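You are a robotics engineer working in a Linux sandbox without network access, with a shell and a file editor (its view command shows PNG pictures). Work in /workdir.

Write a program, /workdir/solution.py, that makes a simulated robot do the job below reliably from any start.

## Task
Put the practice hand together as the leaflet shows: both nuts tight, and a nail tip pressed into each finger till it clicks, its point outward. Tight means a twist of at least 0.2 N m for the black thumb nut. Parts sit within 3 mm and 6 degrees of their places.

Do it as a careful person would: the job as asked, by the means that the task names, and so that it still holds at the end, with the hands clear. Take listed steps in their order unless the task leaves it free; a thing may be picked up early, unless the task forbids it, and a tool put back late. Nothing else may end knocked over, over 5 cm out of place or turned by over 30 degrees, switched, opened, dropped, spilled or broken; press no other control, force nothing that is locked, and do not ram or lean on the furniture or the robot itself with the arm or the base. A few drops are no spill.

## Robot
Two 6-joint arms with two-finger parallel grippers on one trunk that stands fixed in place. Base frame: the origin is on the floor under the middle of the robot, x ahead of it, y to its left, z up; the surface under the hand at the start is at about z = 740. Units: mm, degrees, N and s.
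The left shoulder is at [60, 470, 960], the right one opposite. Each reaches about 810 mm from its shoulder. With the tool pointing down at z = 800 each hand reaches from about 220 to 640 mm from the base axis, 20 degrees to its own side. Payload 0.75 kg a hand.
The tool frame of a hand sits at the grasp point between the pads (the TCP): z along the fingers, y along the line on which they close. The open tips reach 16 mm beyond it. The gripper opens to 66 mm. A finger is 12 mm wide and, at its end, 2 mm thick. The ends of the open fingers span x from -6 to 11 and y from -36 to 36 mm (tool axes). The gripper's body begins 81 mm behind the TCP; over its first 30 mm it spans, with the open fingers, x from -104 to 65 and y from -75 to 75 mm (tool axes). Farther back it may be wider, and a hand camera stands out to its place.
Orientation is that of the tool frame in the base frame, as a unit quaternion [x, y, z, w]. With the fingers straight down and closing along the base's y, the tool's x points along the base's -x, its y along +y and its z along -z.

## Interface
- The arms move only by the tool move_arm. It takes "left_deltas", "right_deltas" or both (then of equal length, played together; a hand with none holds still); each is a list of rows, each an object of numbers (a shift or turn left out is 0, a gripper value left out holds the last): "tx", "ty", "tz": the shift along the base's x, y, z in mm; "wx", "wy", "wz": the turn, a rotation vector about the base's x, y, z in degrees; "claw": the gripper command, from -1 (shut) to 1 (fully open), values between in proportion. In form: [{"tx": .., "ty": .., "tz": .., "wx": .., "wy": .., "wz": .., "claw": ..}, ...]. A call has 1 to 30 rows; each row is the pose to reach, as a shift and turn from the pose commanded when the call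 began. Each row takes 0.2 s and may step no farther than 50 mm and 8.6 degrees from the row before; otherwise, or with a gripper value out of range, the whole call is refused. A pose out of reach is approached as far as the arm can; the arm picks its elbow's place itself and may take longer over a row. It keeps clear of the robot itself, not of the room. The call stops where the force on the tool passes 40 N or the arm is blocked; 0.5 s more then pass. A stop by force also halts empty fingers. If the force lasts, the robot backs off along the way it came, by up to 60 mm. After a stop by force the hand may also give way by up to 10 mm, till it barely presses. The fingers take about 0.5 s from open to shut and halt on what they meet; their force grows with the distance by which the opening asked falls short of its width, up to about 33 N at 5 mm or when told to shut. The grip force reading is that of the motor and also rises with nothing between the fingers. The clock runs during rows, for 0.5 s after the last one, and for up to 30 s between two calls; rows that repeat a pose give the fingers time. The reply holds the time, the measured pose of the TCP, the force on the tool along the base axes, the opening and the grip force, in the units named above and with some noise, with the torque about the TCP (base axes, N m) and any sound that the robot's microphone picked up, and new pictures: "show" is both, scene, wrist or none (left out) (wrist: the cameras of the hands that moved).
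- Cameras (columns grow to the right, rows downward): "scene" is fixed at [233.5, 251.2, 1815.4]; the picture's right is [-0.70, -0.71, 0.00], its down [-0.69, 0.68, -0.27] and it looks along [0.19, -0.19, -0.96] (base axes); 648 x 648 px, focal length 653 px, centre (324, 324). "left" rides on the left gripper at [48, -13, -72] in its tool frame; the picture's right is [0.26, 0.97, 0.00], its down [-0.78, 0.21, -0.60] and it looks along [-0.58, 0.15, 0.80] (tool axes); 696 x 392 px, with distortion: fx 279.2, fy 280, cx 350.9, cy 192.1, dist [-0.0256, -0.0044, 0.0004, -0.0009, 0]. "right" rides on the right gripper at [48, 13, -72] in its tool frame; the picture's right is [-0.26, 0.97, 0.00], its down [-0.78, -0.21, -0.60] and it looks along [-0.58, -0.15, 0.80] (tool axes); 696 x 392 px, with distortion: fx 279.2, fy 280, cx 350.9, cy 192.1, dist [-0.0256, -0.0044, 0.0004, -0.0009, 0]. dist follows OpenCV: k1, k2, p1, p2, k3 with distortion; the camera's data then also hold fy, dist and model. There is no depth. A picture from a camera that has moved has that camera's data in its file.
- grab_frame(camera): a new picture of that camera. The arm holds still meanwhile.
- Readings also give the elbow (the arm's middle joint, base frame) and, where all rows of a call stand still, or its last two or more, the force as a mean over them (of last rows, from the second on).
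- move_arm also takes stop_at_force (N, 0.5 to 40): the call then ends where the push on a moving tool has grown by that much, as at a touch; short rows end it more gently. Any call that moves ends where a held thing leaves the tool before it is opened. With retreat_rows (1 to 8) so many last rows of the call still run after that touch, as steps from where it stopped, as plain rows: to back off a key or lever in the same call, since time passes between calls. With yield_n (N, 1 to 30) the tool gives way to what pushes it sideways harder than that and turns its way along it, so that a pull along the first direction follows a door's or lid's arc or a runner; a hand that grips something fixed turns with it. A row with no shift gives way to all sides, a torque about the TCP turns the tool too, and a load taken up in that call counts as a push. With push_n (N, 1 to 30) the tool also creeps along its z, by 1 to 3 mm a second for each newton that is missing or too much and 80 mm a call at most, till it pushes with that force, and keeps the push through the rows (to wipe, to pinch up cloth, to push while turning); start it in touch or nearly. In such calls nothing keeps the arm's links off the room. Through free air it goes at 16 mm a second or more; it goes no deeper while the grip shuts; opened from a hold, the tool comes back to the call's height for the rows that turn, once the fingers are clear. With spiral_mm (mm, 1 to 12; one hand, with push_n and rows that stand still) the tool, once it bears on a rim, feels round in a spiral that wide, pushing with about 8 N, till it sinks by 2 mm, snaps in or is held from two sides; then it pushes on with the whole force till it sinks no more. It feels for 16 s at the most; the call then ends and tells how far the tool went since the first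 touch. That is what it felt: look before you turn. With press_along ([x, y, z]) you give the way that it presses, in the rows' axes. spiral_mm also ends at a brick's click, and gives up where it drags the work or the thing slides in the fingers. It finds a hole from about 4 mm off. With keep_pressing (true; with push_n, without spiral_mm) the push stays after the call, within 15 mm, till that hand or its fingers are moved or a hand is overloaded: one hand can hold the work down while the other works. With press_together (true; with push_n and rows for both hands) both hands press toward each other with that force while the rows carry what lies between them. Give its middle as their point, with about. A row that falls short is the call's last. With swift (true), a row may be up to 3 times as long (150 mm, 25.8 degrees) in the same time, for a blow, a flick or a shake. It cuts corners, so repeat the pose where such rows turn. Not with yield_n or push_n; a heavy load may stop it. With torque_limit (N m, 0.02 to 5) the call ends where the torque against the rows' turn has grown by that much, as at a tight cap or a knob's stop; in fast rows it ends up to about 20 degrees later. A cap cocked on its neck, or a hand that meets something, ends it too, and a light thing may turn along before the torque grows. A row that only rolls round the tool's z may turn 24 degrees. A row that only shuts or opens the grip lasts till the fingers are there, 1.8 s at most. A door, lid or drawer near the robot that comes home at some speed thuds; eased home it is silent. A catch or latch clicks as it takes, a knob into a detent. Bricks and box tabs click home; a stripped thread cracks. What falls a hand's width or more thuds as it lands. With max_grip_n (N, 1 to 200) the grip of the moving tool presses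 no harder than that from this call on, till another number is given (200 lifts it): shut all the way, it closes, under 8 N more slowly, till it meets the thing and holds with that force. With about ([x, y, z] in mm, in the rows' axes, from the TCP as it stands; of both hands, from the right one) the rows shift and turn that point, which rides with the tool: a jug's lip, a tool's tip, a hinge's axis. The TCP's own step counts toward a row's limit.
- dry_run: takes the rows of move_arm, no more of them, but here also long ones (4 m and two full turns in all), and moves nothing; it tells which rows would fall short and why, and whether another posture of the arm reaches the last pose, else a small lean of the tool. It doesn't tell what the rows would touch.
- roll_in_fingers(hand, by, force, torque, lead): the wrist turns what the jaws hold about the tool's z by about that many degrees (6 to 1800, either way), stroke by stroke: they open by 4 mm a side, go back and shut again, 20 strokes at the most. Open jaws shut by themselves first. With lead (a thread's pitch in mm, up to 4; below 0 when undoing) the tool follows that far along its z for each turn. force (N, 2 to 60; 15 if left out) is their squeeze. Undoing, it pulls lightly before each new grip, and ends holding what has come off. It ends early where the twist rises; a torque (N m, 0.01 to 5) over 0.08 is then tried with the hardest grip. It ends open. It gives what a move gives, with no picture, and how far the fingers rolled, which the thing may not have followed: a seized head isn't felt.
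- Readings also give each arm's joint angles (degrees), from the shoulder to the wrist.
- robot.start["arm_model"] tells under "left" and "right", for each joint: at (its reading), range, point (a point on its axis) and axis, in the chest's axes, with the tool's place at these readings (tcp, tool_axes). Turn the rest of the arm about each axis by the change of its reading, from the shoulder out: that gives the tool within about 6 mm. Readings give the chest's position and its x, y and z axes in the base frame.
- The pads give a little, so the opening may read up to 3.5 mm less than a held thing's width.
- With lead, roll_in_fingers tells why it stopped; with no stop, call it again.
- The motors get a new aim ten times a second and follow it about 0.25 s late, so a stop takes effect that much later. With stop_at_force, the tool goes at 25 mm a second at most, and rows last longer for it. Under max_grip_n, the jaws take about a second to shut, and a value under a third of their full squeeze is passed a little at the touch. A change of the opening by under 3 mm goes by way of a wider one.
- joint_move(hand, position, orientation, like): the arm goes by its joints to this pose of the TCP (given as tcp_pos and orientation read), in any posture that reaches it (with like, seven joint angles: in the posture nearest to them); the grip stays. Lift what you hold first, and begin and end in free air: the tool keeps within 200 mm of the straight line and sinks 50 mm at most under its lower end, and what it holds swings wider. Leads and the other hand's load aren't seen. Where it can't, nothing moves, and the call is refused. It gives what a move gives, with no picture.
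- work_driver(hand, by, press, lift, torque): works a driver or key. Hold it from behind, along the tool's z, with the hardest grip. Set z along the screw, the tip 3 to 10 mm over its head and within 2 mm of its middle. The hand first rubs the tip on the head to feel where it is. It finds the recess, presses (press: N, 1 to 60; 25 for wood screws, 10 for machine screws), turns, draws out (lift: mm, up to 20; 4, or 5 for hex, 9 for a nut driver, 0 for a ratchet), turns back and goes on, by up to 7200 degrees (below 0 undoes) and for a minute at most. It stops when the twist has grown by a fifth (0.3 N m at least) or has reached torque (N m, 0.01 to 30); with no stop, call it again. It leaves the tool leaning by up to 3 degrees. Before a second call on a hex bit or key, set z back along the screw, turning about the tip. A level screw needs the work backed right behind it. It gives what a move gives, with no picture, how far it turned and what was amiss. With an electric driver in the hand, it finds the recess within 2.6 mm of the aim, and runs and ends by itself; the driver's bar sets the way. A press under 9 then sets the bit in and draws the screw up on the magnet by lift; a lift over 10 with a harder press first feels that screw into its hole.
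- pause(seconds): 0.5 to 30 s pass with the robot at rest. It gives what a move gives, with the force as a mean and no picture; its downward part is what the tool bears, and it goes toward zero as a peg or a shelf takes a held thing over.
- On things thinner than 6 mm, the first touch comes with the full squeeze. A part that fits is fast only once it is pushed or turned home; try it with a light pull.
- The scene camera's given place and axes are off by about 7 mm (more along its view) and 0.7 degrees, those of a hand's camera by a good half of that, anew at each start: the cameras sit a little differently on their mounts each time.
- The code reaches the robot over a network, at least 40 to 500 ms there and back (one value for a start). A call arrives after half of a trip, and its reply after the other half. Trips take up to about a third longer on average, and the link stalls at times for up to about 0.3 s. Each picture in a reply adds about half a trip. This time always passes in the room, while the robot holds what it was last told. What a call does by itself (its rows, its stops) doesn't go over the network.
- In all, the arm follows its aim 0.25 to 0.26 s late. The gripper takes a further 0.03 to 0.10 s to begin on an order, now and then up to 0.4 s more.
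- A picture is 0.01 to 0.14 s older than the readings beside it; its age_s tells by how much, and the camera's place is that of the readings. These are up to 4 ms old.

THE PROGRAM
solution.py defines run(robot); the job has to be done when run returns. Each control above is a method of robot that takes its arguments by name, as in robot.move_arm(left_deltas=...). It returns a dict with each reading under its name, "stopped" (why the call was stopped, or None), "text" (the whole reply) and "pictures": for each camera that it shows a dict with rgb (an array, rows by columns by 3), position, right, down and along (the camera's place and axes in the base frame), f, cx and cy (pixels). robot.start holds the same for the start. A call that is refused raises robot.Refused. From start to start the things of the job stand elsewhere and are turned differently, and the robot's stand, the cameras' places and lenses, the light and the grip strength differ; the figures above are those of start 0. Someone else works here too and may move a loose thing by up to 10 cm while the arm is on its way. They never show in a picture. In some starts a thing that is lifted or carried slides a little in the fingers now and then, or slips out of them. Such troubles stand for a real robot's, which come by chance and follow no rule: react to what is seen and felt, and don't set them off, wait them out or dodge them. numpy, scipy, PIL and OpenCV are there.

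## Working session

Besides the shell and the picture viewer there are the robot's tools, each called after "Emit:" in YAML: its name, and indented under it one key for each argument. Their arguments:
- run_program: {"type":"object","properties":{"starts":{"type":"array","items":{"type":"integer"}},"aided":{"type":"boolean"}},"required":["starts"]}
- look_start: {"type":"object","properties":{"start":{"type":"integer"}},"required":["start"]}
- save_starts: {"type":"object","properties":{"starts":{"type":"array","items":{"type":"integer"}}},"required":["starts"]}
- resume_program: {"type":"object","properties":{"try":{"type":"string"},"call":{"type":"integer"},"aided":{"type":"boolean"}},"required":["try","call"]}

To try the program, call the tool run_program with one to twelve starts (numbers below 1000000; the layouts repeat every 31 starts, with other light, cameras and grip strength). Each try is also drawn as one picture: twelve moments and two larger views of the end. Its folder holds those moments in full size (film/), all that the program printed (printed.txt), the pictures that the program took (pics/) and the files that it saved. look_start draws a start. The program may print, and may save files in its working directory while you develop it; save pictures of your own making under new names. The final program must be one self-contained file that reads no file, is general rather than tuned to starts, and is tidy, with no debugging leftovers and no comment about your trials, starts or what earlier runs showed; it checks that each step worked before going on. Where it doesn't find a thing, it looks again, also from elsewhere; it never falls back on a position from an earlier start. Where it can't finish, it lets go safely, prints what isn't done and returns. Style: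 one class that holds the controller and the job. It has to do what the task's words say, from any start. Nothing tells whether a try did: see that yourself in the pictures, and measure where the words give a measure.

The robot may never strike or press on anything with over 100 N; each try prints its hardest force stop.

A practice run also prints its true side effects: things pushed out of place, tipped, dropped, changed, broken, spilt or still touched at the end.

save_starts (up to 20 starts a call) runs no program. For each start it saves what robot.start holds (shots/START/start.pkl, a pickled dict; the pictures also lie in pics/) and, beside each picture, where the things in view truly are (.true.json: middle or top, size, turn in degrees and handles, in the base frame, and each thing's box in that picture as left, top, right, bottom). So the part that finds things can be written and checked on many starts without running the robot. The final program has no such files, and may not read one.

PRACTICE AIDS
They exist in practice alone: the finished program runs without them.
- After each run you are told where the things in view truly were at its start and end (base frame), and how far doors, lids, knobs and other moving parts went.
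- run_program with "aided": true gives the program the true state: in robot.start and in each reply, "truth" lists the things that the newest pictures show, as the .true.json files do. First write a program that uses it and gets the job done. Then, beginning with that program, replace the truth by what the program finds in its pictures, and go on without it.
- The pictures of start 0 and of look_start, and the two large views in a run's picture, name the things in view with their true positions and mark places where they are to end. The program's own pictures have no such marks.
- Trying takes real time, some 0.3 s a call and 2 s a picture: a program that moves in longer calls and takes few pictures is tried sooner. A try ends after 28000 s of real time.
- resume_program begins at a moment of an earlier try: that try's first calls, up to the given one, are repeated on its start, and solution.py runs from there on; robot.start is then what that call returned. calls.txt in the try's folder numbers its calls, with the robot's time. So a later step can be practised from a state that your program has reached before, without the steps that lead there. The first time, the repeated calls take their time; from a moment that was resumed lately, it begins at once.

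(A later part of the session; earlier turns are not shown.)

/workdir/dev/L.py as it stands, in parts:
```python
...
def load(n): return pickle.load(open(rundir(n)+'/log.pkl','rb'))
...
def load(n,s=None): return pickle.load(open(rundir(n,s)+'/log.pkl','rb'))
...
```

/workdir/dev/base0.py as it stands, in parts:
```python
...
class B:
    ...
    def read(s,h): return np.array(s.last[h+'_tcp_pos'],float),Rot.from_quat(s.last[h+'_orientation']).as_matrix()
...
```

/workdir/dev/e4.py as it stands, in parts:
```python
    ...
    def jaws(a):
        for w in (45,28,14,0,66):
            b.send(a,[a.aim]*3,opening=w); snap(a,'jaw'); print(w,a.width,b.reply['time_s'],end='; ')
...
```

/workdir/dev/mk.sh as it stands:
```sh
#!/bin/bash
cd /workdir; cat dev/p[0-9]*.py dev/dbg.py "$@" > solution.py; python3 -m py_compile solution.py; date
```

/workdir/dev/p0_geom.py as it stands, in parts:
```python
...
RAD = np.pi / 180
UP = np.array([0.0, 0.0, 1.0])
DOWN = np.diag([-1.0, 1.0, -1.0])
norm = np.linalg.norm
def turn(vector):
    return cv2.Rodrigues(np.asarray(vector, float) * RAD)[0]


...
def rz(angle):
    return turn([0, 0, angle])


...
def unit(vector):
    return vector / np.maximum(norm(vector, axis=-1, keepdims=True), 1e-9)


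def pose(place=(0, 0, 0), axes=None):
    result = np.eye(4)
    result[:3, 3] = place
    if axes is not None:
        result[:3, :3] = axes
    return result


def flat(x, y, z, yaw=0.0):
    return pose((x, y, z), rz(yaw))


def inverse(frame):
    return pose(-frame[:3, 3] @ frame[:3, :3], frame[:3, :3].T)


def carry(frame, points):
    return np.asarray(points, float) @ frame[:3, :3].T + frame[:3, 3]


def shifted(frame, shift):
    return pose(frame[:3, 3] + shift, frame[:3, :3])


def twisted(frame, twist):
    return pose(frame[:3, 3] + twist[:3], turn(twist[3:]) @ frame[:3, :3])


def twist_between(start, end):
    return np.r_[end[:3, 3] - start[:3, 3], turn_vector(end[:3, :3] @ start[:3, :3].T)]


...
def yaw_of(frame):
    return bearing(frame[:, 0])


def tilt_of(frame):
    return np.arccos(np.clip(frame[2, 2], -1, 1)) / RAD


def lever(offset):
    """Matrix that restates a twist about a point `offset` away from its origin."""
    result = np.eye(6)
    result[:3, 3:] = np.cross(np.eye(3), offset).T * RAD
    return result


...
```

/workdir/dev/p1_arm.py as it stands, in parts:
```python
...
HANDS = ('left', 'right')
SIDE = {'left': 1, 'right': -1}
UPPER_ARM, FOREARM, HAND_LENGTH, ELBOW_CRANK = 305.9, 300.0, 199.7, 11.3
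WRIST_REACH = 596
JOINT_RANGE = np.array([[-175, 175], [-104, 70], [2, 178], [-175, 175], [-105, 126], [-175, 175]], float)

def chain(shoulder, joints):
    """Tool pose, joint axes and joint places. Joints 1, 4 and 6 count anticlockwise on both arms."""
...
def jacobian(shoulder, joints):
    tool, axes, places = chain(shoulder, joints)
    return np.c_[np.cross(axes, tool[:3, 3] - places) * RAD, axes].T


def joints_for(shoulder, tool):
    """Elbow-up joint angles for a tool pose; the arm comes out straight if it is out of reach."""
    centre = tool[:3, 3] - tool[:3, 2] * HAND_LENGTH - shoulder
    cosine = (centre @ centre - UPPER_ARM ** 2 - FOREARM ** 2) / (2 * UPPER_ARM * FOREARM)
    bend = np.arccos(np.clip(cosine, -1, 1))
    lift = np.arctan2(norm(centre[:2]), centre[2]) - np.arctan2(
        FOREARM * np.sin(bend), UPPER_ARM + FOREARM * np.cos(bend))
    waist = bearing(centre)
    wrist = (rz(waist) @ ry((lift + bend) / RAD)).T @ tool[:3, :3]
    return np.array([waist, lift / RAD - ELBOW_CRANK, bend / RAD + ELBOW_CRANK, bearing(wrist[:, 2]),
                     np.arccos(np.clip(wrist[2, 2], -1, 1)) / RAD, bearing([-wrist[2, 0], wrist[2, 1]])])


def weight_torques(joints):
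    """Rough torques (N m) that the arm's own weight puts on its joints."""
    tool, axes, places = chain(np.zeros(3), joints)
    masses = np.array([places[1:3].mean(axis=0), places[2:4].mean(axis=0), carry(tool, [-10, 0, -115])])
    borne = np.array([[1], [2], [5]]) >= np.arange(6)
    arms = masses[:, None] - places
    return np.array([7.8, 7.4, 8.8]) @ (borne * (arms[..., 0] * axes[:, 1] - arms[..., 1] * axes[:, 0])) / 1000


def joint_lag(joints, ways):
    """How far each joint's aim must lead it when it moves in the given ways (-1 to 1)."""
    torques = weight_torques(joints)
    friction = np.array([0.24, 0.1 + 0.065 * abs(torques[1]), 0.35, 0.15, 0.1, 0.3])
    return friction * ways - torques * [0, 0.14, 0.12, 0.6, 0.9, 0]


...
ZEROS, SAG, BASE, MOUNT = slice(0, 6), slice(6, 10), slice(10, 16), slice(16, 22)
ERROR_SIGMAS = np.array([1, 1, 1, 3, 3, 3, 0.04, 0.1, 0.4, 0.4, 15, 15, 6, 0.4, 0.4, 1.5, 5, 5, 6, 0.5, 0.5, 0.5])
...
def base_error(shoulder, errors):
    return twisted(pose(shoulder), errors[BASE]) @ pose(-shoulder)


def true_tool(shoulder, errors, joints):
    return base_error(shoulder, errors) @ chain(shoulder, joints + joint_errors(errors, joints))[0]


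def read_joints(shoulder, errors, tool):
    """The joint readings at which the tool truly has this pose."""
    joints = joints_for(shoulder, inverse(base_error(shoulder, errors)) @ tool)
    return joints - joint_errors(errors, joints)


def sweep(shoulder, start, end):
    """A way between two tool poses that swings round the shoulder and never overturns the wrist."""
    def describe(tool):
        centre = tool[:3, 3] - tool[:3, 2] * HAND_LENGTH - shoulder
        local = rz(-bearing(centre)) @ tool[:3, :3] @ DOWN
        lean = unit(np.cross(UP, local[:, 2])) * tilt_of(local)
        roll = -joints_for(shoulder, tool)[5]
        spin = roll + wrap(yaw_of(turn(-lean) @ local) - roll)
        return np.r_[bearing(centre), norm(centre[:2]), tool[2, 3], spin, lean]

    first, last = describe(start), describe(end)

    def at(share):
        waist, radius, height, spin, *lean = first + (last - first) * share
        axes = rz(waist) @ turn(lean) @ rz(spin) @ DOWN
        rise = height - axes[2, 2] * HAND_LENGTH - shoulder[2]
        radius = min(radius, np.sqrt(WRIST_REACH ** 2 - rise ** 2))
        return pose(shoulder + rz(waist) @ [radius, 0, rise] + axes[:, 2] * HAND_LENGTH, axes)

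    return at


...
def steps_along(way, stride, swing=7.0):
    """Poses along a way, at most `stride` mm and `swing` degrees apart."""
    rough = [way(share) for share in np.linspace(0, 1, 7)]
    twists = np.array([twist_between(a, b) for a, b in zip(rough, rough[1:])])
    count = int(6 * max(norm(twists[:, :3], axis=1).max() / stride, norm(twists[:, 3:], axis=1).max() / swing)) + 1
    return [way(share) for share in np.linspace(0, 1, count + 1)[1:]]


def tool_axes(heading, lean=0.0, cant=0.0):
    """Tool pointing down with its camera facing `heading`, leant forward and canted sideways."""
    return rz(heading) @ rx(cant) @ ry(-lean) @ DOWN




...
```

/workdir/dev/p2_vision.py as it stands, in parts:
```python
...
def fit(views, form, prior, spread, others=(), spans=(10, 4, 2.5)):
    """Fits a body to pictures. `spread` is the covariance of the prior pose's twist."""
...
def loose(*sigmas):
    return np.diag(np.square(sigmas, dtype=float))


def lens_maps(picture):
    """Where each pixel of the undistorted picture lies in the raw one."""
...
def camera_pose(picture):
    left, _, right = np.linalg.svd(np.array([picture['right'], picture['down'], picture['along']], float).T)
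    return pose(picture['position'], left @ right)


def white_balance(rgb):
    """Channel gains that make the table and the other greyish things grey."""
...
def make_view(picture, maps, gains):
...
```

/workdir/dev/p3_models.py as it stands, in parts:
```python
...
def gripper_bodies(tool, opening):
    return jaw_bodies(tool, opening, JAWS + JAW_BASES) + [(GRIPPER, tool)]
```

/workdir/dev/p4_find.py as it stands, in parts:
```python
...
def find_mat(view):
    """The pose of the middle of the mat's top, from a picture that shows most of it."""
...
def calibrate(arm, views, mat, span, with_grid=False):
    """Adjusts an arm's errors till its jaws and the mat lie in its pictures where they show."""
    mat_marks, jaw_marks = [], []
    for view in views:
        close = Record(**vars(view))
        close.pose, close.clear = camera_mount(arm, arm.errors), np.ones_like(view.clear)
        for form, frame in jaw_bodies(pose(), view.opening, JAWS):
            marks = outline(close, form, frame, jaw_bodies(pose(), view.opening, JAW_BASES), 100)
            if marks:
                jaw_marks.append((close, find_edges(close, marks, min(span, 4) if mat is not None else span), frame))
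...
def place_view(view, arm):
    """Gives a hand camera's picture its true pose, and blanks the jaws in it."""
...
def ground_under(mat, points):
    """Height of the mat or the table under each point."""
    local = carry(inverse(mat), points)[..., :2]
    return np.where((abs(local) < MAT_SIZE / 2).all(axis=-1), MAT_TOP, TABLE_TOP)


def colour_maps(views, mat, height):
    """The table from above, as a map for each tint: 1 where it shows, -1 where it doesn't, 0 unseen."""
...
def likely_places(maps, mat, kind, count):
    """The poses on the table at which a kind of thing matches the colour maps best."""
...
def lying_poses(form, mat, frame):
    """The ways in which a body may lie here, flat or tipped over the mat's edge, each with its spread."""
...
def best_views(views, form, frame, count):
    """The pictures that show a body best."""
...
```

```bash
cd /workdir; python3 - <<'E'
s=open('dev/p1_arm.py').read()
a=s.index('def joints_for('); b=s.index('def weight_torques(')
s=s[:a]+'''def wrist_centre(shoulder, tool):
    return tool[..., :3, 3] - tool[..., :3, 2] * HAND_LENGTH - shoulder


def joints_for(shoulder, tool):
    """Elbow-up joint angles for tool poses; the arm comes out straight where they are out of reach."""
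    x, y, z = np.moveaxis(wrist_centre(shoulder, tool), -1, 0)
    cosine = (x * x + y * y + z * z - UPPER_ARM ** 2 - FOREARM ** 2) / (2 * UPPER_ARM * FOREARM)
    bend = np.arccos(np.clip(cosine, -1, 1))
    lift = np.arctan2(np.hypot(x, y), z) - np.arctan2(FOREARM * np.sin(bend), UPPER_ARM + FOREARM * np.cos(bend))
    waist = np.arctan2(y, x)
    pitch, swing = (lift + bend)[..., None], waist[..., None]
    outward = tool[..., 0, :3] * np.cos(swing) + tool[..., 1, :3] * np.sin(swing)
    sideways = tool[..., 1, :3] * np.cos(swing) - tool[..., 0, :3] * np.sin(swing)
    across = outward * np.cos(pitch) - tool[..., 2, :3] * np.sin(pitch)
    along = outward * np.sin(pitch) + tool[..., 2, :3] * np.cos(pitch)
    return np.stack([waist, lift - ELBOW_CRANK * RAD, bend + ELBOW_CRANK * RAD,
                     np.arctan2(sideways[..., 2], across[..., 2]), np.arccos(np.clip(along[..., 2], -1, 1)),
                     np.arctan2(along[..., 1], -along[..., 0])], axis=-1) / RAD


'''+s[b:]
s=s.replace('''def sweep(''','''def strain(arm, tools):
    """What it costs an arm to take true tool poses: 0 with ease, about 1 stretched, OUT_OF_REACH or more."""
    tools = inverse(base_error(arm.shoulder, arm.errors)) @ tools
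    joints = joints_for(arm.shoulder, tools) - arm.errors[ZEROS]
    reach = norm(wrist_centre(arm.shoulder, tools), axis=-1)
    barred = (reach > WRIST_REACH - 2) | ((joints < EASY_RANGE[:, 0]) | (joints > EASY_RANGE[:, 1])).any(axis=-1)
    near_stop = np.maximum(abs(joints[..., 5]) - 155, 0) / 15 + np.maximum(joints[..., 1] - 64, 0) / 5
    return (np.maximum(reach - 555, 0) / 30) ** 2 + near_stop + OUT_OF_REACH * barred


def sweep(''')
s=s.replace("centre = tool[:3, 3] - tool[:3, 2] * HAND_LENGTH - shoulder\n        local","centre = wrist_centre(shoulder, tool)\n        local")
s=s.replace("tool[2, 3], spin, lean]","tool[2, 3], spin, lean @ rz(spin)]").replace("rz(waist) @ turn(lean) @ rz(spin) @ DOWN","rz(waist + spin) @ turn(lean) @ DOWN")
s=s.replace("JOINT_RANGE = np.array([[-175, 175], [-104, 70], [2, 178], [-175, 175], [-105, 126], [-175, 175]], float)","""JOINT_RANGE = np.array([[-174, 174], [-100, 69.5], [26, 175], [-174, 174], [-100, 125], [-174, 174]])
EASY_RANGE = np.array([[-120, 120], [-60, 68], [30, 150], [-90, 90], [20, 118], [-168, 168]])
OUT_OF_REACH = 50""")
open('dev/p1_arm.py','w').write(s)
E
cat > dev/p5_plan.py <<'E'


# ---------------------------------------------------------------- the leaflet's steps and the grips

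def leaflet_steps():
    """Each step seats a part on the rest or on an earlier step's part, from `entry` mm above its seat.

    `mouth` is the point of the part that has to meet its mate, and `span` how far its holes lie from there.
    """
    def step(name, kind, seat, entry, base=None, mouth=0.0, span=8.0):
        return Record(name=name, kind=kind, seat=seat, entry=entry, base=base, mouth=np.array([mouth, 0, 0]),
                      span=span, part=None)

    risers = [step(f'{name} riser', 'riser', flat(*stud, 12), 63.5) for name, stud in zip(('rear', 'front'), STUDS)]
    bolster = step('bolster', 'bolster', flat(82, 10, 12, 90), 11.5, span=50)
    palm = step('palm shell', 'palm', flat(-46, 10, 30), 45.5, mouth=-14, span=33)
    dome = step('domed shell', 'dome', flat(-46, 10, 48), 27.5, mouth=-14, span=33)
    nuts = [step(f'{name} nut', 'nut', flat(*stud, 62), 13.5) for name, stud in zip(('rear', 'front'), STUDS)]
    fingers, nails = [], []
    for (x, y, yaw), name, kind in zip(
            PEGS, ('thumb', 'index finger', 'middle finger', 'ring finger', 'little finger'),
            ('thumb', 'medium finger', 'long finger', 'medium finger', 'short finger')):
        half = FINGERS[kind][0] / 2
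        fingers.append(step(name, kind, flat(x, y, 10, yaw) @ flat(half - 10, 0, 0), 7.5, palm, mouth=10 - half))
        nails.append(step(f'nail of the {name}', 'nail', flat(half - 12.5, 0, 11.2), 6, fingers[-1]))
    return risers + [bolster, palm] + fingers + [dome] + nuts + nails


# Where the jaws' tips may pinch a part: point, direction along the jaws, width, and cost.
PINCHES = {
    'riser': [((0, 0, 8), yaw, 28, 0) for yaw in range(0, 180, 15)],
    'nut': [((0, 0, 6), yaw, 25.5, 0) for yaw in range(0, 180, 15)],
    'bolster': [((x, 0, 14), 0, 48, abs(x) / 40) for x in (0, -22, 22, -45, 45)],
    'palm': [((-40, 0, 5.5), 0, 56.5, 0), ((-52, 0, 5.5), 0, 56.5, 0.6), ((0, 2.6, 14), 0, 43.2, 0.6),
             ((25, 2.6, 14), 0, 43.2, 1)],
    'dome': [((-40, 0, 5), 0, 56.5, 0), ((-52, 0, 5), 0, 56.5, 0.6)],
    'thumb': [((6, 0, 8), 0, 22, 0)],
    'long finger': [((x, 0, 8), 0, 19, abs(x) / 30) for x in (-2, 12, -16)],
    'medium finger': [((x, 0, 8), 0, 18, abs(x) / 30) for x in (-1, 11, -13)],
    'short finger': [((x, 0, 8), 0, 16, abs(x) / 30) for x in (0, 7, -7)],
    'nail': [((-0.5, 0, 0.5), 0, 14, 0)],
}


def grips_for(kind):
    """All grips on an upright part: tool poses in its frame, with their widths and costs."""
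    leans = (0, -10, 10, -18, 18) + (() if kind == 'nail' else (-25, 25, -31, 31, -37, 37, 43))
    cants = (0, -9, 9, -18, 18, -27, 27) if kind in FINGERS else (0, -9, 9, -16, 16) if kind == 'bolster' else (0,)
    rows = [(pose(point, tool_axes(yaw + flip, lean, cant)) @ pose(-TIP), width,
             cost + (lean / (15 if kind == 'nail' else 28)) ** 2 + abs(cant) / 6 + 0.4 * (flip and kind in FINGERS))
            for point, yaw, width, cost in PINCHES[kind] for flip in (0, 180) for lean in leans for cant in cants]
    return Record(**dict(zip(('tools', 'widths', 'costs'), map(np.array, zip(*rows)))))


GRIPS = {kind: grips_for(kind) for kind in PINCHES}
E
cat > dev/p6_control.py <<'E'


# ---------------------------------------------------------------- the controller and the job

WIDE_OPEN = 66
JOINT_SCATTER = np.array([0.06, 0.1, 0.14, 0.1, 0.2, 0.2])
JOINT_SUBSETS = (np.arange(1, 64)[:, None] >> np.arange(6)) % 2


class HandBuilder:
    """Drives the robot through the leaflet's steps."""

    def __init__(self, robot):
        self.robot = robot
        self.arms = [self.new_arm(hand) for hand in HANDS]
        self.steps = leaflet_steps()
        self.things = []
        self.mat = self.rest = self.reply = None
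        self.note(robot.start)

    # ------------------------------------------------------------ moving

    def new_arm(self, hand):
        start = self.robot.start
        picture = start['pictures'][hand]
        return Record(name=hand, shoulder=np.add(start['chest position'], start['arm_model'][hand]['point'][1]),
                      ways=np.zeros(6, int), trims=np.zeros((3, 6)), errors=np.zeros(len(ERROR_SIGMAS)),
                      mount=inverse(self.read_pose(start, hand)) @ camera_pose(picture), maps=lens_maps(picture),
                      gains=white_balance(picture['rgb']), held=None, parked=False)

    @staticmethod
    def read_pose(reply, hand):
        return pose(reply[hand + '_tcp_pos'], Rotation.from_quat(reply[hand + '_orientation']).as_matrix())

    def note(self, reply):
        self.reply = reply
        for arm in self.arms:
            arm.read = self.read_pose(reply, arm.name)
            arm.joints = joints_for(arm.shoulder, arm.read)
            arm.tool = true_tool(arm.shoulder, arm.errors, arm.joints)
            arm.width = reply[arm.name + '_gripper_width']
            arm.force = np.array(reply[arm.name + '_force'])
            if arm.held:
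                arm.held.pose = arm.tool @ arm.held.local

    def call(self, control, **arguments):
        self.note(getattr(self.robot, control)(**arguments))
        return self.reply

    def reset_aim(self, arm):
        """Commands the present pose outright, so that the commanded pose is known again."""
        arm.aim = chain(arm.shoulder, arm.joints + joint_lag(arm.joints, 0))[0]
        self.call('joint_move', hand=arm.name, position=arm.aim[:3, 3].tolist(),
                  orientation=Rotation.from_matrix(arm.aim[:3, :3]).as_quat().tolist(),
                  like=self.reply[arm.name + '_joint angles'])

    def send(self, arm, joint_aims, opening=None, **options):
        """Plays a series of aims for the joints. Returns False if the move was stopped."""
        queue = []
        for joints in joint_aims:
            last = queue[-1] if queue else arm.aim
            step = twist_between(last, chain(arm.shoulder, np.clip(joints, *JOINT_RANGE.T))[0])
            count = int(max(norm(step[:3]) / 49, norm(step[3:]) / 8.5)) + 1
            queue += [twisted(last, step * (index + 1) / count) for index in range(count)]
        while queue:
            batch, queue = queue[:30], queue[30:]
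            rows = [dict(zip(('tx', 'ty', 'tz', 'wx', 'wy', 'wz'), twist_between(arm.aim, aim).round(5).tolist()))
                    for aim in batch]
            if opening is not None:
                rows[0]['claw'] = float(np.clip(2 * opening / WIDE_OPEN - 1, -1, 1))
            self.call('move_arm', **{arm.name + '_deltas': rows}, **options)
            arm.aim = batch[-1]
            if self.reply['stopped']:
                self.say('STOPPED', self.reply['stopped'])  #D
                arm.aim = arm.read
                return False
        return True

    def hold(self, arm, rows=1, **options):
        return self.send(arm, [joints_for(arm.shoulder, arm.aim)] * rows, **options)

    def relax(self, arm, **options):
        """Takes the load off whatever the tool presses on or pulls at."""
        arm.ways[:] = 0
        easy = arm.joints + joint_lag(arm.joints, 0) + arm.trims[1:].mean(axis=0)
        return self.send(arm, [easy], **options)

    def follow(self, arm, tools, **options):
        """Takes the tool through true poses, leading each joint by its sag and friction."""
        aims, last = [], arm.joints
        for tool in tools:
            joints = read_joints(arm.shoulder, arm.errors, tool)
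            moves = abs(joints - last) > 0.05
            arm.ways[moves] = np.sign(joints - last)[moves]
            last = np.where(moves, joints, last)
            aims.append(joints + joint_lag(joints, arm.ways) + arm.trims[arm.ways, range(6)])
        return self.send(arm, aims, **options)

    def glide(self, arm, goal, stride=12, **options):
        return self.follow(arm, steps_along(sweep(arm.shoulder, arm.tool, goal), stride), **options)

    def nudge(self, arm, goal, weights, learn=True):
        """One small correction. Every joint that moves lands a little at random, so as few move as will do."""
        slopes = weights @ jacobian(arm.shoulder, arm.joints)
        wanted = weights @ twist_between(arm.tool, goal)
        chosen = slopes * JOINT_SUBSETS[:, None]
        steps = np.linalg.solve(chosen.transpose(0, 2, 1) @ chosen + 0.01 * np.eye(6), (wanted @ chosen)[..., None])
        steps = steps[..., 0]
        scatter = np.minimum(0.02 + 0.4 * abs(steps), JOINT_SCATTER) + 0.5 * JOINT_SCATTER * (steps * arm.ways <= 0)
        risk = ((wanted - steps @ slopes.T) ** 2 + (scatter * JOINT_SUBSETS) ** 2 @ slopes.T ** 2).sum(axis=1)
        step, moves = steps[risk.argmin()], np.nonzero(JOINT_SUBSETS[risk.argmin()])[0]
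        arm.ways[moves] = np.sign(step[moves])
        target, aims = arm.joints + step, joints_for(arm.shoulder, arm.aim)
        aims[moves] = (target + joint_lag(target, arm.ways) + arm.trims[arm.ways, range(6)])[moves]
        went = self.send(arm, [aims])
        if learn:
            short = target - arm.joints
            change = np.where(short * step > 0.6 * step ** 2, 0.8 * short + 0.04 * arm.ways, 0.5 * short)
            arm.trims[arm.ways[moves], moves] += np.clip(change[moves], -0.25, 0.25)
            arm.trims = np.clip(arm.trims, -0.7, 0.7)
        return went

    @staticmethod
    def weights_for(offset, sideways, height, tilt, yaw):
        """Turns a tool's twist into multiples of the tolerances at a point `offset` from it."""
        return lever(offset) / np.array([[sideways, sideways, height, tilt, tilt, yaw]]).T

    def settle(self, arm, goal, weights, tries=8):
        """Nudges the tool till it is within its tolerances of a true pose."""
        trace = []  #D
        for _ in range(tries):
            trace.append(norm(weights @ twist_between(arm.tool, goal)))  #D
            if norm(weights @ twist_between(arm.tool, goal)) < 1 or not self.nudge(arm, goal, weights):
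                break
        self.say('   settle', np.array(trace), twist_between(arm.tool, goal))  #D
        return norm(weights @ twist_between(arm.tool, goal))

    def clearance(self, tool, opening, load=None, ignored=()):
        """How far the gripper and its load would be from the things, the table, the wall and the leaflet."""
        moving = gripper_bodies(tool, opening) + ([(load.form, tool @ load.local)] if load else [])
        points = np.vstack([carry(frame, form.points) for form, frame in moving])
        x, y, z = carry(inverse(self.mat), points).T
        leaflet = np.maximum(195 + 0.45 * z - x, abs(y - 65) - 300)
        least = min(25, (points[:, 2] - ground_under(self.mat, points)).min(), leaflet.min(), y.min() + TABLE_SIDE)
        for body in self.bodies(load, *ignored):
            for part in moving:
                least = min(least, gap(part, body, max(least, 0)))
        return least

    def travel(self, arm, goal, opening=None):
        """Goes to a pose by the lowest way that is clear, once the other arm is out of the way."""
        for other in self.arms:
            if other is not arm and not other.parked:
                self.park(other)
        arm.parked = False
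        return self.swing(arm, goal, opening)

    def swing(self, arm, goal, opening=None):
        for rise in (0, 12, 25, 40, 60, 85, 120):
            level = max(arm.tool[2, 3], goal[2, 3]) + rise
            first, last = (shifted(tool, UP * (level - tool[2, 3])) for tool in (arm.tool, goal))
            across = sweep(arm.shoulder, first, last)
            if self.mat is None or all(self.clearance(tool, max(arm.width, opening or 0), arm.held) > 10
                                       for tool in steps_along(across, 18, 12)):
                break
        way = steps_along(sweep(arm.shoulder, arm.tool, first), 20) + steps_along(across, 36, 8)
        return self.follow(arm, way + steps_along(sweep(arm.shoulder, last, goal), 20) + [goal], opening=opening)

    def park(self, arm):
        self.swing(arm, pose([300, 440 * SIDE[arm.name], 960], DOWN))
        arm.parked = True

    # ------------------------------------------------------------ seeing

    def bodies(self, *ignored):
        things = [(thing.form, thing.pose) for thing in self.things if not any(thing is other for other in ignored)]
        return things + [(HOLDER, self.mat @ place) for place in HOLDER_PLACES]

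    def look(self, arm):
        self.hold(arm, show='wrist')
        view = make_view(self.reply['pictures'][arm.name], arm.maps, arm.gains)
        view.joints, view.opening = arm.joints, arm.width
        place_view(view, arm)
        return view

    def viewpoint(self, arm, point, distance, heading):
        """A tool pose from which the clear part of the picture shows a point, as steeply as the arm can."""
        sight = unit(arm.mount[:3, :3] @ [0, -0.38, 1])
        sideways = unit(np.cross(point - arm.shoulder, UP))
        for slant in range(0, 60, 8):
            for change in (0, -45, 45, -90, 90, 180):
                axes = turn(sideways * slant) @ tool_axes(heading + change, -12)
                tool = pose(point - axes @ (sight * distance + arm.mount[:3, 3]), axes)
                if strain(arm, tool) < 1 and self.clearance(tool, WIDE_OPEN) > 24:
                    return tool
        return None

    def look_at(self, arm, point, distance, heading, opening=WIDE_OPEN):
        tool = self.viewpoint(arm, point, distance, heading)
        if tool is not None:
            self.travel(arm, tool, None if arm.held else opening)
        return self.look(arm)

    def survey(self, arm):
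        """Pictures of the arm's half of the table."""
        side = SIDE[arm.name]
        return [self.look_at(arm, carry(self.mat, [x, side * y, 0]), distance, side * heading, opening)
                for x, y, distance, heading, opening in SURVEY]

    def get_bearings(self):
        """Finds the mat, calibrates both arms on it and finds all the things."""
        for arm in self.arms:
            self.reset_aim(arm)
        for arm in sorted(self.arms, key=lambda one: -SIDE[one.name] * one.tool[1, 3]):
            self.park(arm)
        for picture in (self.robot.grab_frame(camera='scene'), self.robot.start):
            scene = picture['pictures']['scene']
            if self.mat is None:
                self.mat = find_mat(make_view(scene, lens_maps(scene), white_balance(scene['rgb'])))
        if self.mat is None:
            raise RuntimeError('the work mat is not to be seen')
        views = []
        for arm in self.arms:
            own = self.survey(arm)
            gains = white_balance(np.vstack([view.rgb[:130] for view in own]))
            arm.gains *= gains
            for view in own:
                view.rgb *= gains
            for span in (30, 12, 5):
                calibrate(arm, own, None, span)
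            for span in (70, 40, 20, 10, 6, 4, 2.5):
                agreement = calibrate(arm, own, self.mat, span, with_grid=span < 7)
            self.say('calibrated', arm.name, round(agreement, 2), arm.errors)  #D
            if agreement < 0.8:
                raise RuntimeError(f'the {arm.name} camera could not be lined up with the mat')
            views += own
        for kind in FORMS:
            self.identify(views, kind)
        self.rest = self.things[0]

    def lacking(self, kind):
        wanted = max(1, sum(step.kind == kind for step in self.steps))
        return wanted - sum(thing.kind == kind for thing in self.things)

    def identify(self, views, kind):
        """Adds the things of a kind that are not yet known and show in the pictures."""
        form, found = FORMS[kind], []
        maps = colour_maps(views, self.mat, 16)
        for place in likely_places(maps, self.mat, kind, self.lacking(kind) + 4):
            others = self.bodies() + [(MAT, self.mat)]
            ways = lying_poses(form, self.mat, place)
            if kind == 'nail':
                ways = [(self.mat @ holder, loose(1, 1, 0.5, 0.3, 0.3, 2)) for holder in HOLDER_PLACES
                        if norm((self.mat @ holder - place)[:2, 3]) < 10] or ways
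            chosen = best_views(views, form, ways[0][0], 3)
            if chosen and min(gap((form, ways[0][0]), body) for body in self.bodies()) > -4:
                found.append(max((fit(chosen, form, *way, others, (7, 3.5, 2.5)) for way in ways),
                                 key=lambda result: result.score))
        for result in sorted(found, key=lambda result: -result.score):
            free = min(gap((form, result.pose), body) for body in self.bodies()) > -4
            if self.lacking(kind) and result.score > 0.6 and free:
                self.things.append(Record(kind=kind, form=form, pose=result.pose, spread=result.spread, step=None))
                self.say('found', kind, round(result.score, 2), self.where(result.pose))  #D

    def track(self, view, thing, drift=(0.5, 0.5, 0.3, 0.1, 0.1, 0.3)):
        """Updates a thing's pose from a picture. Returns how well it matches, or None if it is out of view."""
        others = self.bodies(thing) + [(MAT, self.mat)]
        result = fit([view], thing.form, thing.pose, thing.spread + loose(*drift), others, (6, 3, 2))
        if result.count < 25:
            return None
        if result.score < 0.75:
            wider = fit([view], thing.form, thing.pose, thing.spread + loose(5, 5, *drift[2:5], 8), others, (20, 10, 5, 2.5))
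            if wider.score > result.score + 0.1:
                result = wider
        self.say('   track', thing.kind, round(result.score, 2), result.count, twist_between(thing.pose, result.pose), np.sqrt(np.diag(result.spread)))  #D
        if result.score > 0.5:
            change = result.pose @ inverse(thing.pose)
            for rider in self.things:
                if rider is thing or thing is self.rest and rider.step:
                    rider.pose = change @ rider.pose
            thing.spread = result.spread
        return result.score

    def track_held(self, view, arm, drift=(0.3, 0.3, 0.3, 0.5, 0.5, 0.5)):
        score = self.track(view, arm.held, drift)
        arm.held.local = inverse(arm.tool) @ arm.held.pose
        return score
E
cat >> dev/p5_plan.py <<'E'

# Where an arm looks first: point on its half of the mat, distance, heading of the camera, opening of the jaws.
SURVEY = [(-110, 400, 290, 0, 66), (-90, 470, 280, -70, 20), (90, 470, 290, -110, 66), (60, 360, 250, -160, 20),
          (-60, 300, 270, -100, 20), (110, 240, 290, -50, 20), (-110, 170, 250, -20, 66), (90, 120, 270, -110, 20),
          (-120, 30, 290, -140, 20), (70, 0, 310, -190, 20)]
E
cat > dev/dbg.py <<'E'


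import pickle, time
np.set_printoptions(precision=2,suppress=True,linewidth=250)
class Debug(HandBuilder):
    def __init__(self,robot):
        self.log=[]; self.lines=[]; self.npic=0; self.t0=time.time()
        super().__init__(robot)
    def say(self,*a):
        self.lines.append(f"[{len(self.log)} {self.reply['time_s']:.0f}] "+' '.join(' '.join(str(x).split()).replace('[ ','[').replace(' ]',']') for x in a))
    def where(self,T): return np.r_[T[:3,3],yaw_of(T),tilt_of(T)].round(1)
    def call(self,control,**kw):
        if self.log: self.log[-1]['after']=self.state() if self.log[-1]['pics'] else None
        r=super().call(control,**kw)
        self.log.append(dict(control=control,kw={k:v for k,v in kw.items() if 'deltas' not in k},reply={k:v for k,v in r.items() if k!='pictures'},pics=list(r.get('pictures',{})),before=self.state() if r.get('pictures') else None,aims=[getattr(a,'aim',None) for a in self.arms]))
        snd=[l for l in r['text'].split('\n') if 'sound' in l.lower() or 'hear' in l.lower()]
        if snd: self.say('SOUND',*snd)
        return r
    def state(self):
        return dict(mat=self.mat,errors=[a.errors.copy() for a in self.arms],gains=[a.gains.copy() for a in self.arms],trims=[a.trims.copy() for a in self.arms],mounts=[a.mount for a in self.arms],
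            things=[(t.kind,t.pose.copy(),t.spread.copy(),t.step and t.step.name,[a.name for a in self.arms if a.held is t]) for t in self.things])
    def dump(self):
        self.log[-1]['after']=self.state()
        st={k:v for k,v in self.robot.start.items() if k!='pictures'}; st['pictures']={h:dict(p,rgb=p['rgb'].shape) for h,p in self.robot.start.get('pictures',{}).items()}
        pickle.dump(dict(start=st,log=self.log),open('log.pkl','wb')); open('trace.txt','w').write('\n'.join(self.lines)+'\n')
        print('wall',round(time.time()-self.t0),'cpu',round(time.process_time()))
def guarded(robot,f):
    b=Debug(robot)
    try: f(b)
    except Exception:
        import traceback; print(traceback.format_exc()[-900:])
    b.dump()
E
cat > dev/e6.py <<'E'
def run(robot): guarded(robot,lambda b:b.get_bearings())
E
dev/mk.sh dev/e6.py
```

```text
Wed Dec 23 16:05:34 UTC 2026
```

Emit:
run_program:
  starts: [23,5,15,8]

```text
start 23: the program ran to its end; ended at 98 s after 46 calls; force stops 0; side effects: none; picture: runs/010_start23/film.png
truly, at the start (base frame, mm): hand rest middle [423.0, 22.0, 784.0], turned 3.0 degrees; round riser middle [626.0, 259.0, 749.0], turned 120.0 degrees; round riser middle [420.0, 321.0, 755.0], turned -6.0 degrees; finger bolster middle [359.0, 213.0, 760.0], turned 164.0 degrees; palm shell middle [517.0, 205.0, 755.0], turned -90.0 degrees; practice thumb middle [572.0, -443.0, 749.0], turned 1.0 degrees; medium practice finger middle [591.0, -57.0, 755.0], turned 168.0 degrees; long practice finger middle [499.0, -368.0, 755.0], turned -29.0 degrees; medium practice finger middle [522.0, -234.0, 755.0], turned -90.0 degrees; short practice finger middle [297.0, -182.0, 752.0], turned 168.0 degrees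; domed hand shell middle [603.0, 361.0, 753.0], turned -93.0 degrees; black thumb nut middle [601.0, -154.0, 752.0], turned 77.0 degrees; black thumb nut middle [299.0, 39.0, 747.0], turned 2.0 degrees; red nail tip middle [408.0, -130.0, 757.0], turned -90.0 degrees; red nail tip middle [408.0, -180.0, 757.0], turned -90.0 degrees; red nail tip middle [408.0, -230.0, 757.0], turned -90.0 degrees
truly, at the end (base frame, mm): hand rest middle [423.0, 22.0, 784.0], turned 3.0 degrees; round riser middle [626.0, 259.0, 749.0], turned 120.0 degrees; round riser middle [420.0, 321.0, 755.0], turned -6.0 degrees; finger bolster middle [359.0, 213.0, 760.0], turned 164.0 degrees; palm shell middle [517.0, 205.0, 755.0], turned -90.0 degrees; practice thumb middle [572.0, -443.0, 749.0], turned 1.0 degrees; medium practice finger middle [591.0, -57.0, 755.0], turned 168.0 degrees; long practice finger middle [499.0, -368.0, 755.0], turned -29.0 degrees; medium practice finger middle [522.0, -234.0, 755.0], turned -90.0 degrees; short practice finger middle [297.0, -182.0, 752.0], turned 168.0 degrees; domed hand shell middle [603.0, 361.0, 753.0], turned -93.0 degrees; black thumb nut middle [601.0, -154.0, 752.0], turned 77.0 degrees; black thumb nut middle [299.0, 39.0, 747.0], turned 2.0 degrees; red nail tip middle [408.0, -130.0, 757.0], turned -90.0 degrees; red nail tip middle [408.0, -180.0, 757.0], turned -90.0 degrees; red nail tip middle [408.0, -230.0, 757.0], turned -90.0 degrees
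wall 155 cpu 40

start 5: the program ran to its end; ended at 94 s after 46 calls; force stops 0; side effects: none; picture: runs/010_start5/film.png
truly, at the start (base frame, mm): hand rest middle [504.0, -40.0, 784.0], turned 86.0 degrees; round riser middle [339.0, 80.0, 755.0], turned 15.0 degrees; round riser middle [279.0, 233.0, 749.0], turned -94.0 degrees; finger bolster middle [332.0, 266.0, 760.0], turned 92.0 degrees; palm shell middle [517.0, 155.0, 755.0], turned -90.0 degrees; practice thumb middle [509.0, -501.0, 749.0], turned 71.0 degrees; medium practice finger middle [560.0, -179.0, 755.0], turned 84.0 degrees; long practice finger middle [564.0, -406.0, 755.0], turned 103.0 degrees; medium practice finger middle [518.0, -288.0, 755.0], turned 172.0 degrees; short practice finger middle [294.0, -165.0, 753.0], turned 147.0 degrees; domed hand shell middle [511.0, 337.0, 753.0], turned 13.0 degrees; black thumb nut middle [614.0, -255.0, 750.0], turned 65.0 degrees; black thumb nut middle [325.0, -263.0, 752.0], turned 161.0 degrees; red nail tip middle [408.0, -180.0, 757.0], turned -90.0 degrees; red nail tip middle [408.0, -230.0, 757.0], turned -90.0 degrees; red nail tip middle [408.0, -280.0, 757.0], turned -90.0 degrees
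truly, at the end (base frame, mm): hand rest middle [504.0, -40.0, 784.0], turned 86.0 degrees; round riser middle [339.0, 80.0, 755.0], turned 15.0 degrees; round riser middle [279.0, 233.0, 749.0], turned -94.0 degrees; finger bolster middle [332.0, 266.0, 760.0], turned 92.0 degrees; palm shell middle [517.0, 155.0, 755.0], turned -90.0 degrees; practice thumb middle [509.0, -501.0, 749.0], turned 71.0 degrees; medium practice finger middle [560.0, -179.0, 755.0], turned 84.0 degrees; long practice finger middle [564.0, -406.0, 755.0], turned 103.0 degrees; medium practice finger middle [518.0, -288.0, 755.0], turned 172.0 degrees; short practice finger middle [294.0, -165.0, 753.0], turned 147.0 degrees; domed hand shell middle [511.0, 337.0, 753.0], turned 13.0 degrees; black thumb nut middle [614.0, -255.0, 750.0], turned 65.0 degrees; black thumb nut middle [325.0, -263.0, 752.0], turned 161.0 degrees; red nail tip middle [408.0, -180.0, 757.0], turned -90.0 degrees; red nail tip middle [408.0, -230.0, 757.0], turned -90.0 degrees; red nail tip middle [408.0, -280.0, 757.0], turned -90.0 degrees
wall 156 cpu 44

start 15: the program ran to its end; ended at 92 s after 46 calls; force stops 0; side effects: none; picture: runs/010_start15/film.png
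truly, at the start (base frame, mm): hand rest middle [511.0, -25.0, 784.0], turned -90.0 degrees; round riser middle [317.0, 10.0, 749.0], turned -146.0 degrees; round riser middle [438.0, 170.0, 755.0], turned -60.0 degrees; finger bolster middle [367.0, 305.0, 760.0], turned 139.0 degrees; palm shell middle [567.0, 155.0, 755.0], turned -90.0 degrees; practice thumb middle [481.0, -488.0, 749.0], turned -23.0 degrees; medium practice finger middle [633.0, -495.0, 749.0], turned -6.0 degrees; long practice finger middle [351.0, -432.0, 750.0], turned 44.0 degrees; medium practice finger middle [332.0, -89.0, 749.0], turned -22.0 degrees; short practice finger middle [371.0, -182.0, 755.0], turned -108.0 degrees; domed hand shell middle [584.0, 330.0, 753.0], turned -22.0 degrees; black thumb nut middle [652.0, -152.0, 752.0], turned -30.0 degrees; black thumb nut middle [547.0, -494.0, 746.0], turned 48.0 degrees; red nail tip middle [458.0, -180.0, 757.0], turned -90.0 degrees; red nail tip middle [458.0, -230.0, 757.0], turned -90.0 degrees; red nail tip middle [458.0, -280.0, 757.0], turned -90.0 degrees
truly, at the end (base frame, mm): hand rest middle [511.0, -25.0, 784.0], turned -90.0 degrees; round riser middle [317.0, 10.0, 749.0], turned -146.0 degrees; round riser middle [438.0, 170.0, 755.0], turned -60.0 degrees; finger bolster middle [367.0, 305.0, 760.0], turned 139.0 degrees; palm shell middle [567.0, 155.0, 755.0], turned -90.0 degrees; practice thumb middle [481.0, -488.0, 749.0], turned -23.0 degrees; medium practice finger middle [633.0, -495.0, 749.0], turned -6.0 degrees; long practice finger middle [351.0, -432.0, 750.0], turned 44.0 degrees; medium practice finger middle [332.0, -89.0, 749.0], turned -22.0 degrees; short practice finger middle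 [371.0, -182.0, 755.0], turned -108.0 degrees; domed hand shell middle [584.0, 330.0, 753.0], turned -22.0 degrees; black thumb nut middle [652.0, -152.0, 752.0], turned -30.0 degrees; black thumb nut middle [547.0, -494.0, 746.0], turned 48.0 degrees; red nail tip middle [458.0, -180.0, 757.0], turned -90.0 degrees; red nail tip middle [458.0, -230.0, 757.0], turned -90.0 degrees; red nail tip middle [458.0, -280.0, 757.0], turned -90.0 degrees
wall 150 cpu 41

start 8: the program ran to its end; ended at 103 s after 47 calls; force stops 0; side effects: none; picture: runs/010_start8/film.png
truly, at the start (base frame, mm): hand rest middle [482.0, 73.0, 784.0], turned 77.0 degrees; round riser middle [496.0, 405.0, 755.0], turned -86.0 degrees; round riser middle [272.0, 286.0, 749.0], turned -88.0 degrees; finger bolster middle [326.0, 390.0, 759.0], turned 43.0 degrees; palm shell middle [538.0, 243.0, 755.0], turned -92.0 degrees; practice thumb middle [330.0, -424.0, 749.0], turned 19.0 degrees; medium practice finger middle [602.0, -214.0, 755.0], turned -15.0 degrees; long practice finger middle [556.0, -323.0, 755.0], turned 81.0 degrees; medium practice finger middle [464.0, -225.0, 755.0], turned -172.0 degrees; short practice finger middle [520.0, -144.0, 755.0], turned -92.0 degrees; domed hand shell middle [602.0, 396.0, 753.0], turned -10.0 degrees; black thumb nut middle [276.0, -229.0, 746.0], turned 96.0 degrees; black thumb nut middle [356.0, -188.0, 752.0], turned -100.0 degrees; red nail tip middle [415.0, -87.0, 757.0], turned -92.0 degrees; red nail tip middle [413.0, -137.0, 757.0], turned -92.0 degrees; red nail tip middle [411.0, -187.0, 757.0], turned -92.0 degrees
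truly, at the end (base frame, mm): hand rest middle [482.0, 73.0, 784.0], turned 77.0 degrees; round riser middle [496.0, 405.0, 755.0], turned -86.0 degrees; round riser middle [272.0, 286.0, 749.0], turned -88.0 degrees; finger bolster middle [326.0, 390.0, 759.0], turned 43.0 degrees; palm shell middle [538.0, 243.0, 755.0], turned -92.0 degrees; practice thumb middle [330.0, -424.0, 749.0], turned 19.0 degrees; medium practice finger middle [602.0, -214.0, 755.0], turned -15.0 degrees; long practice finger middle [556.0, -323.0, 755.0], turned 81.0 degrees; medium practice finger middle [464.0, -225.0, 755.0], turned -172.0 degrees; short practice finger middle [520.0, -144.0, 755.0], turned -92.0 degrees; domed hand shell middle [602.0, 396.0, 753.0], turned -10.0 degrees; black thumb nut middle [356.0, -188.0, 752.0], turned -100.0 degrees; red nail tip middle [415.0, -87.0, 757.0], turned -92.0 degrees; red nail tip middle [413.0, -137.0, 757.0], turned -92.0 degrees; red nail tip middle [411.0, -187.0, 757.0], turned -92.0 degrees; red nail tip middle [409.0, -237.0, 757.0], turned -92.0 degrees
wall 159 cpu 42
```

```bash
cd /workdir && ls dev runs && wc -l dev/*.py
```

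```text
dev:
L.py
V.py
ba.py
ba8.pkl
base0.py
c1.py
c2.py
c3.py
c4.py
c5.py
c6.py
d1.py
d10.py
d11.py
d2.py
d3.py
d4.py
d5.py
d6.py
d7.py
d8.py
d9.py
dbg.py
e1.py
e2.py
e3.py
e4.py
e5.py
e6.py
mk.sh
mont.py
p0_geom.py
p1_arm.py
p2_vision.py
p3_models.py
p4_find.py
p5_plan.py
p6_control.py
vs.pkl
vs8.pkl
vs_pose.pkl

runs:
003_start0
004_start0
005_start0
006_start0
006_start31
006_start62
006_start93
007_start0
007_start31
007_start62
008_start0
009_start0
010_start15
010_start23
010_start5
010_start8
    24 dev/L.py
    28 dev/V.py
    65 dev/ba.py
    62 dev/base0.py
    25 dev/c1.py
    14 dev/c2.py
    23 dev/c3.py
    33 dev/c4.py
    24 dev/c5.py
    22 dev/c6.py
     8 dev/d1.py
    10 dev/d10.py
    22 dev/d11.py
    40 dev/d2.py
    28 dev/d3.py
     8 dev/d4.py
     4 dev/d5.py
    61 dev/d6.py
     8 dev/d7.py
     4 dev/d8.py
    33 dev/d9.py
    32 dev/dbg.py
    41 dev/e1.py
    19 dev/e2.py
    52 dev/e3.py
    51 dev/e4.py
    27 dev/e5.py
     1 dev/e6.py
    13 dev/mont.py
   106 dev/p0_geom.py
   154 dev/p1_arm.py
   248 dev/p2_vision.py
   113 dev/p3_models.py
   227 dev/p4_find.py
    60 dev/p5_plan.py
   287 dev/p6_control.py
  1977 total
```

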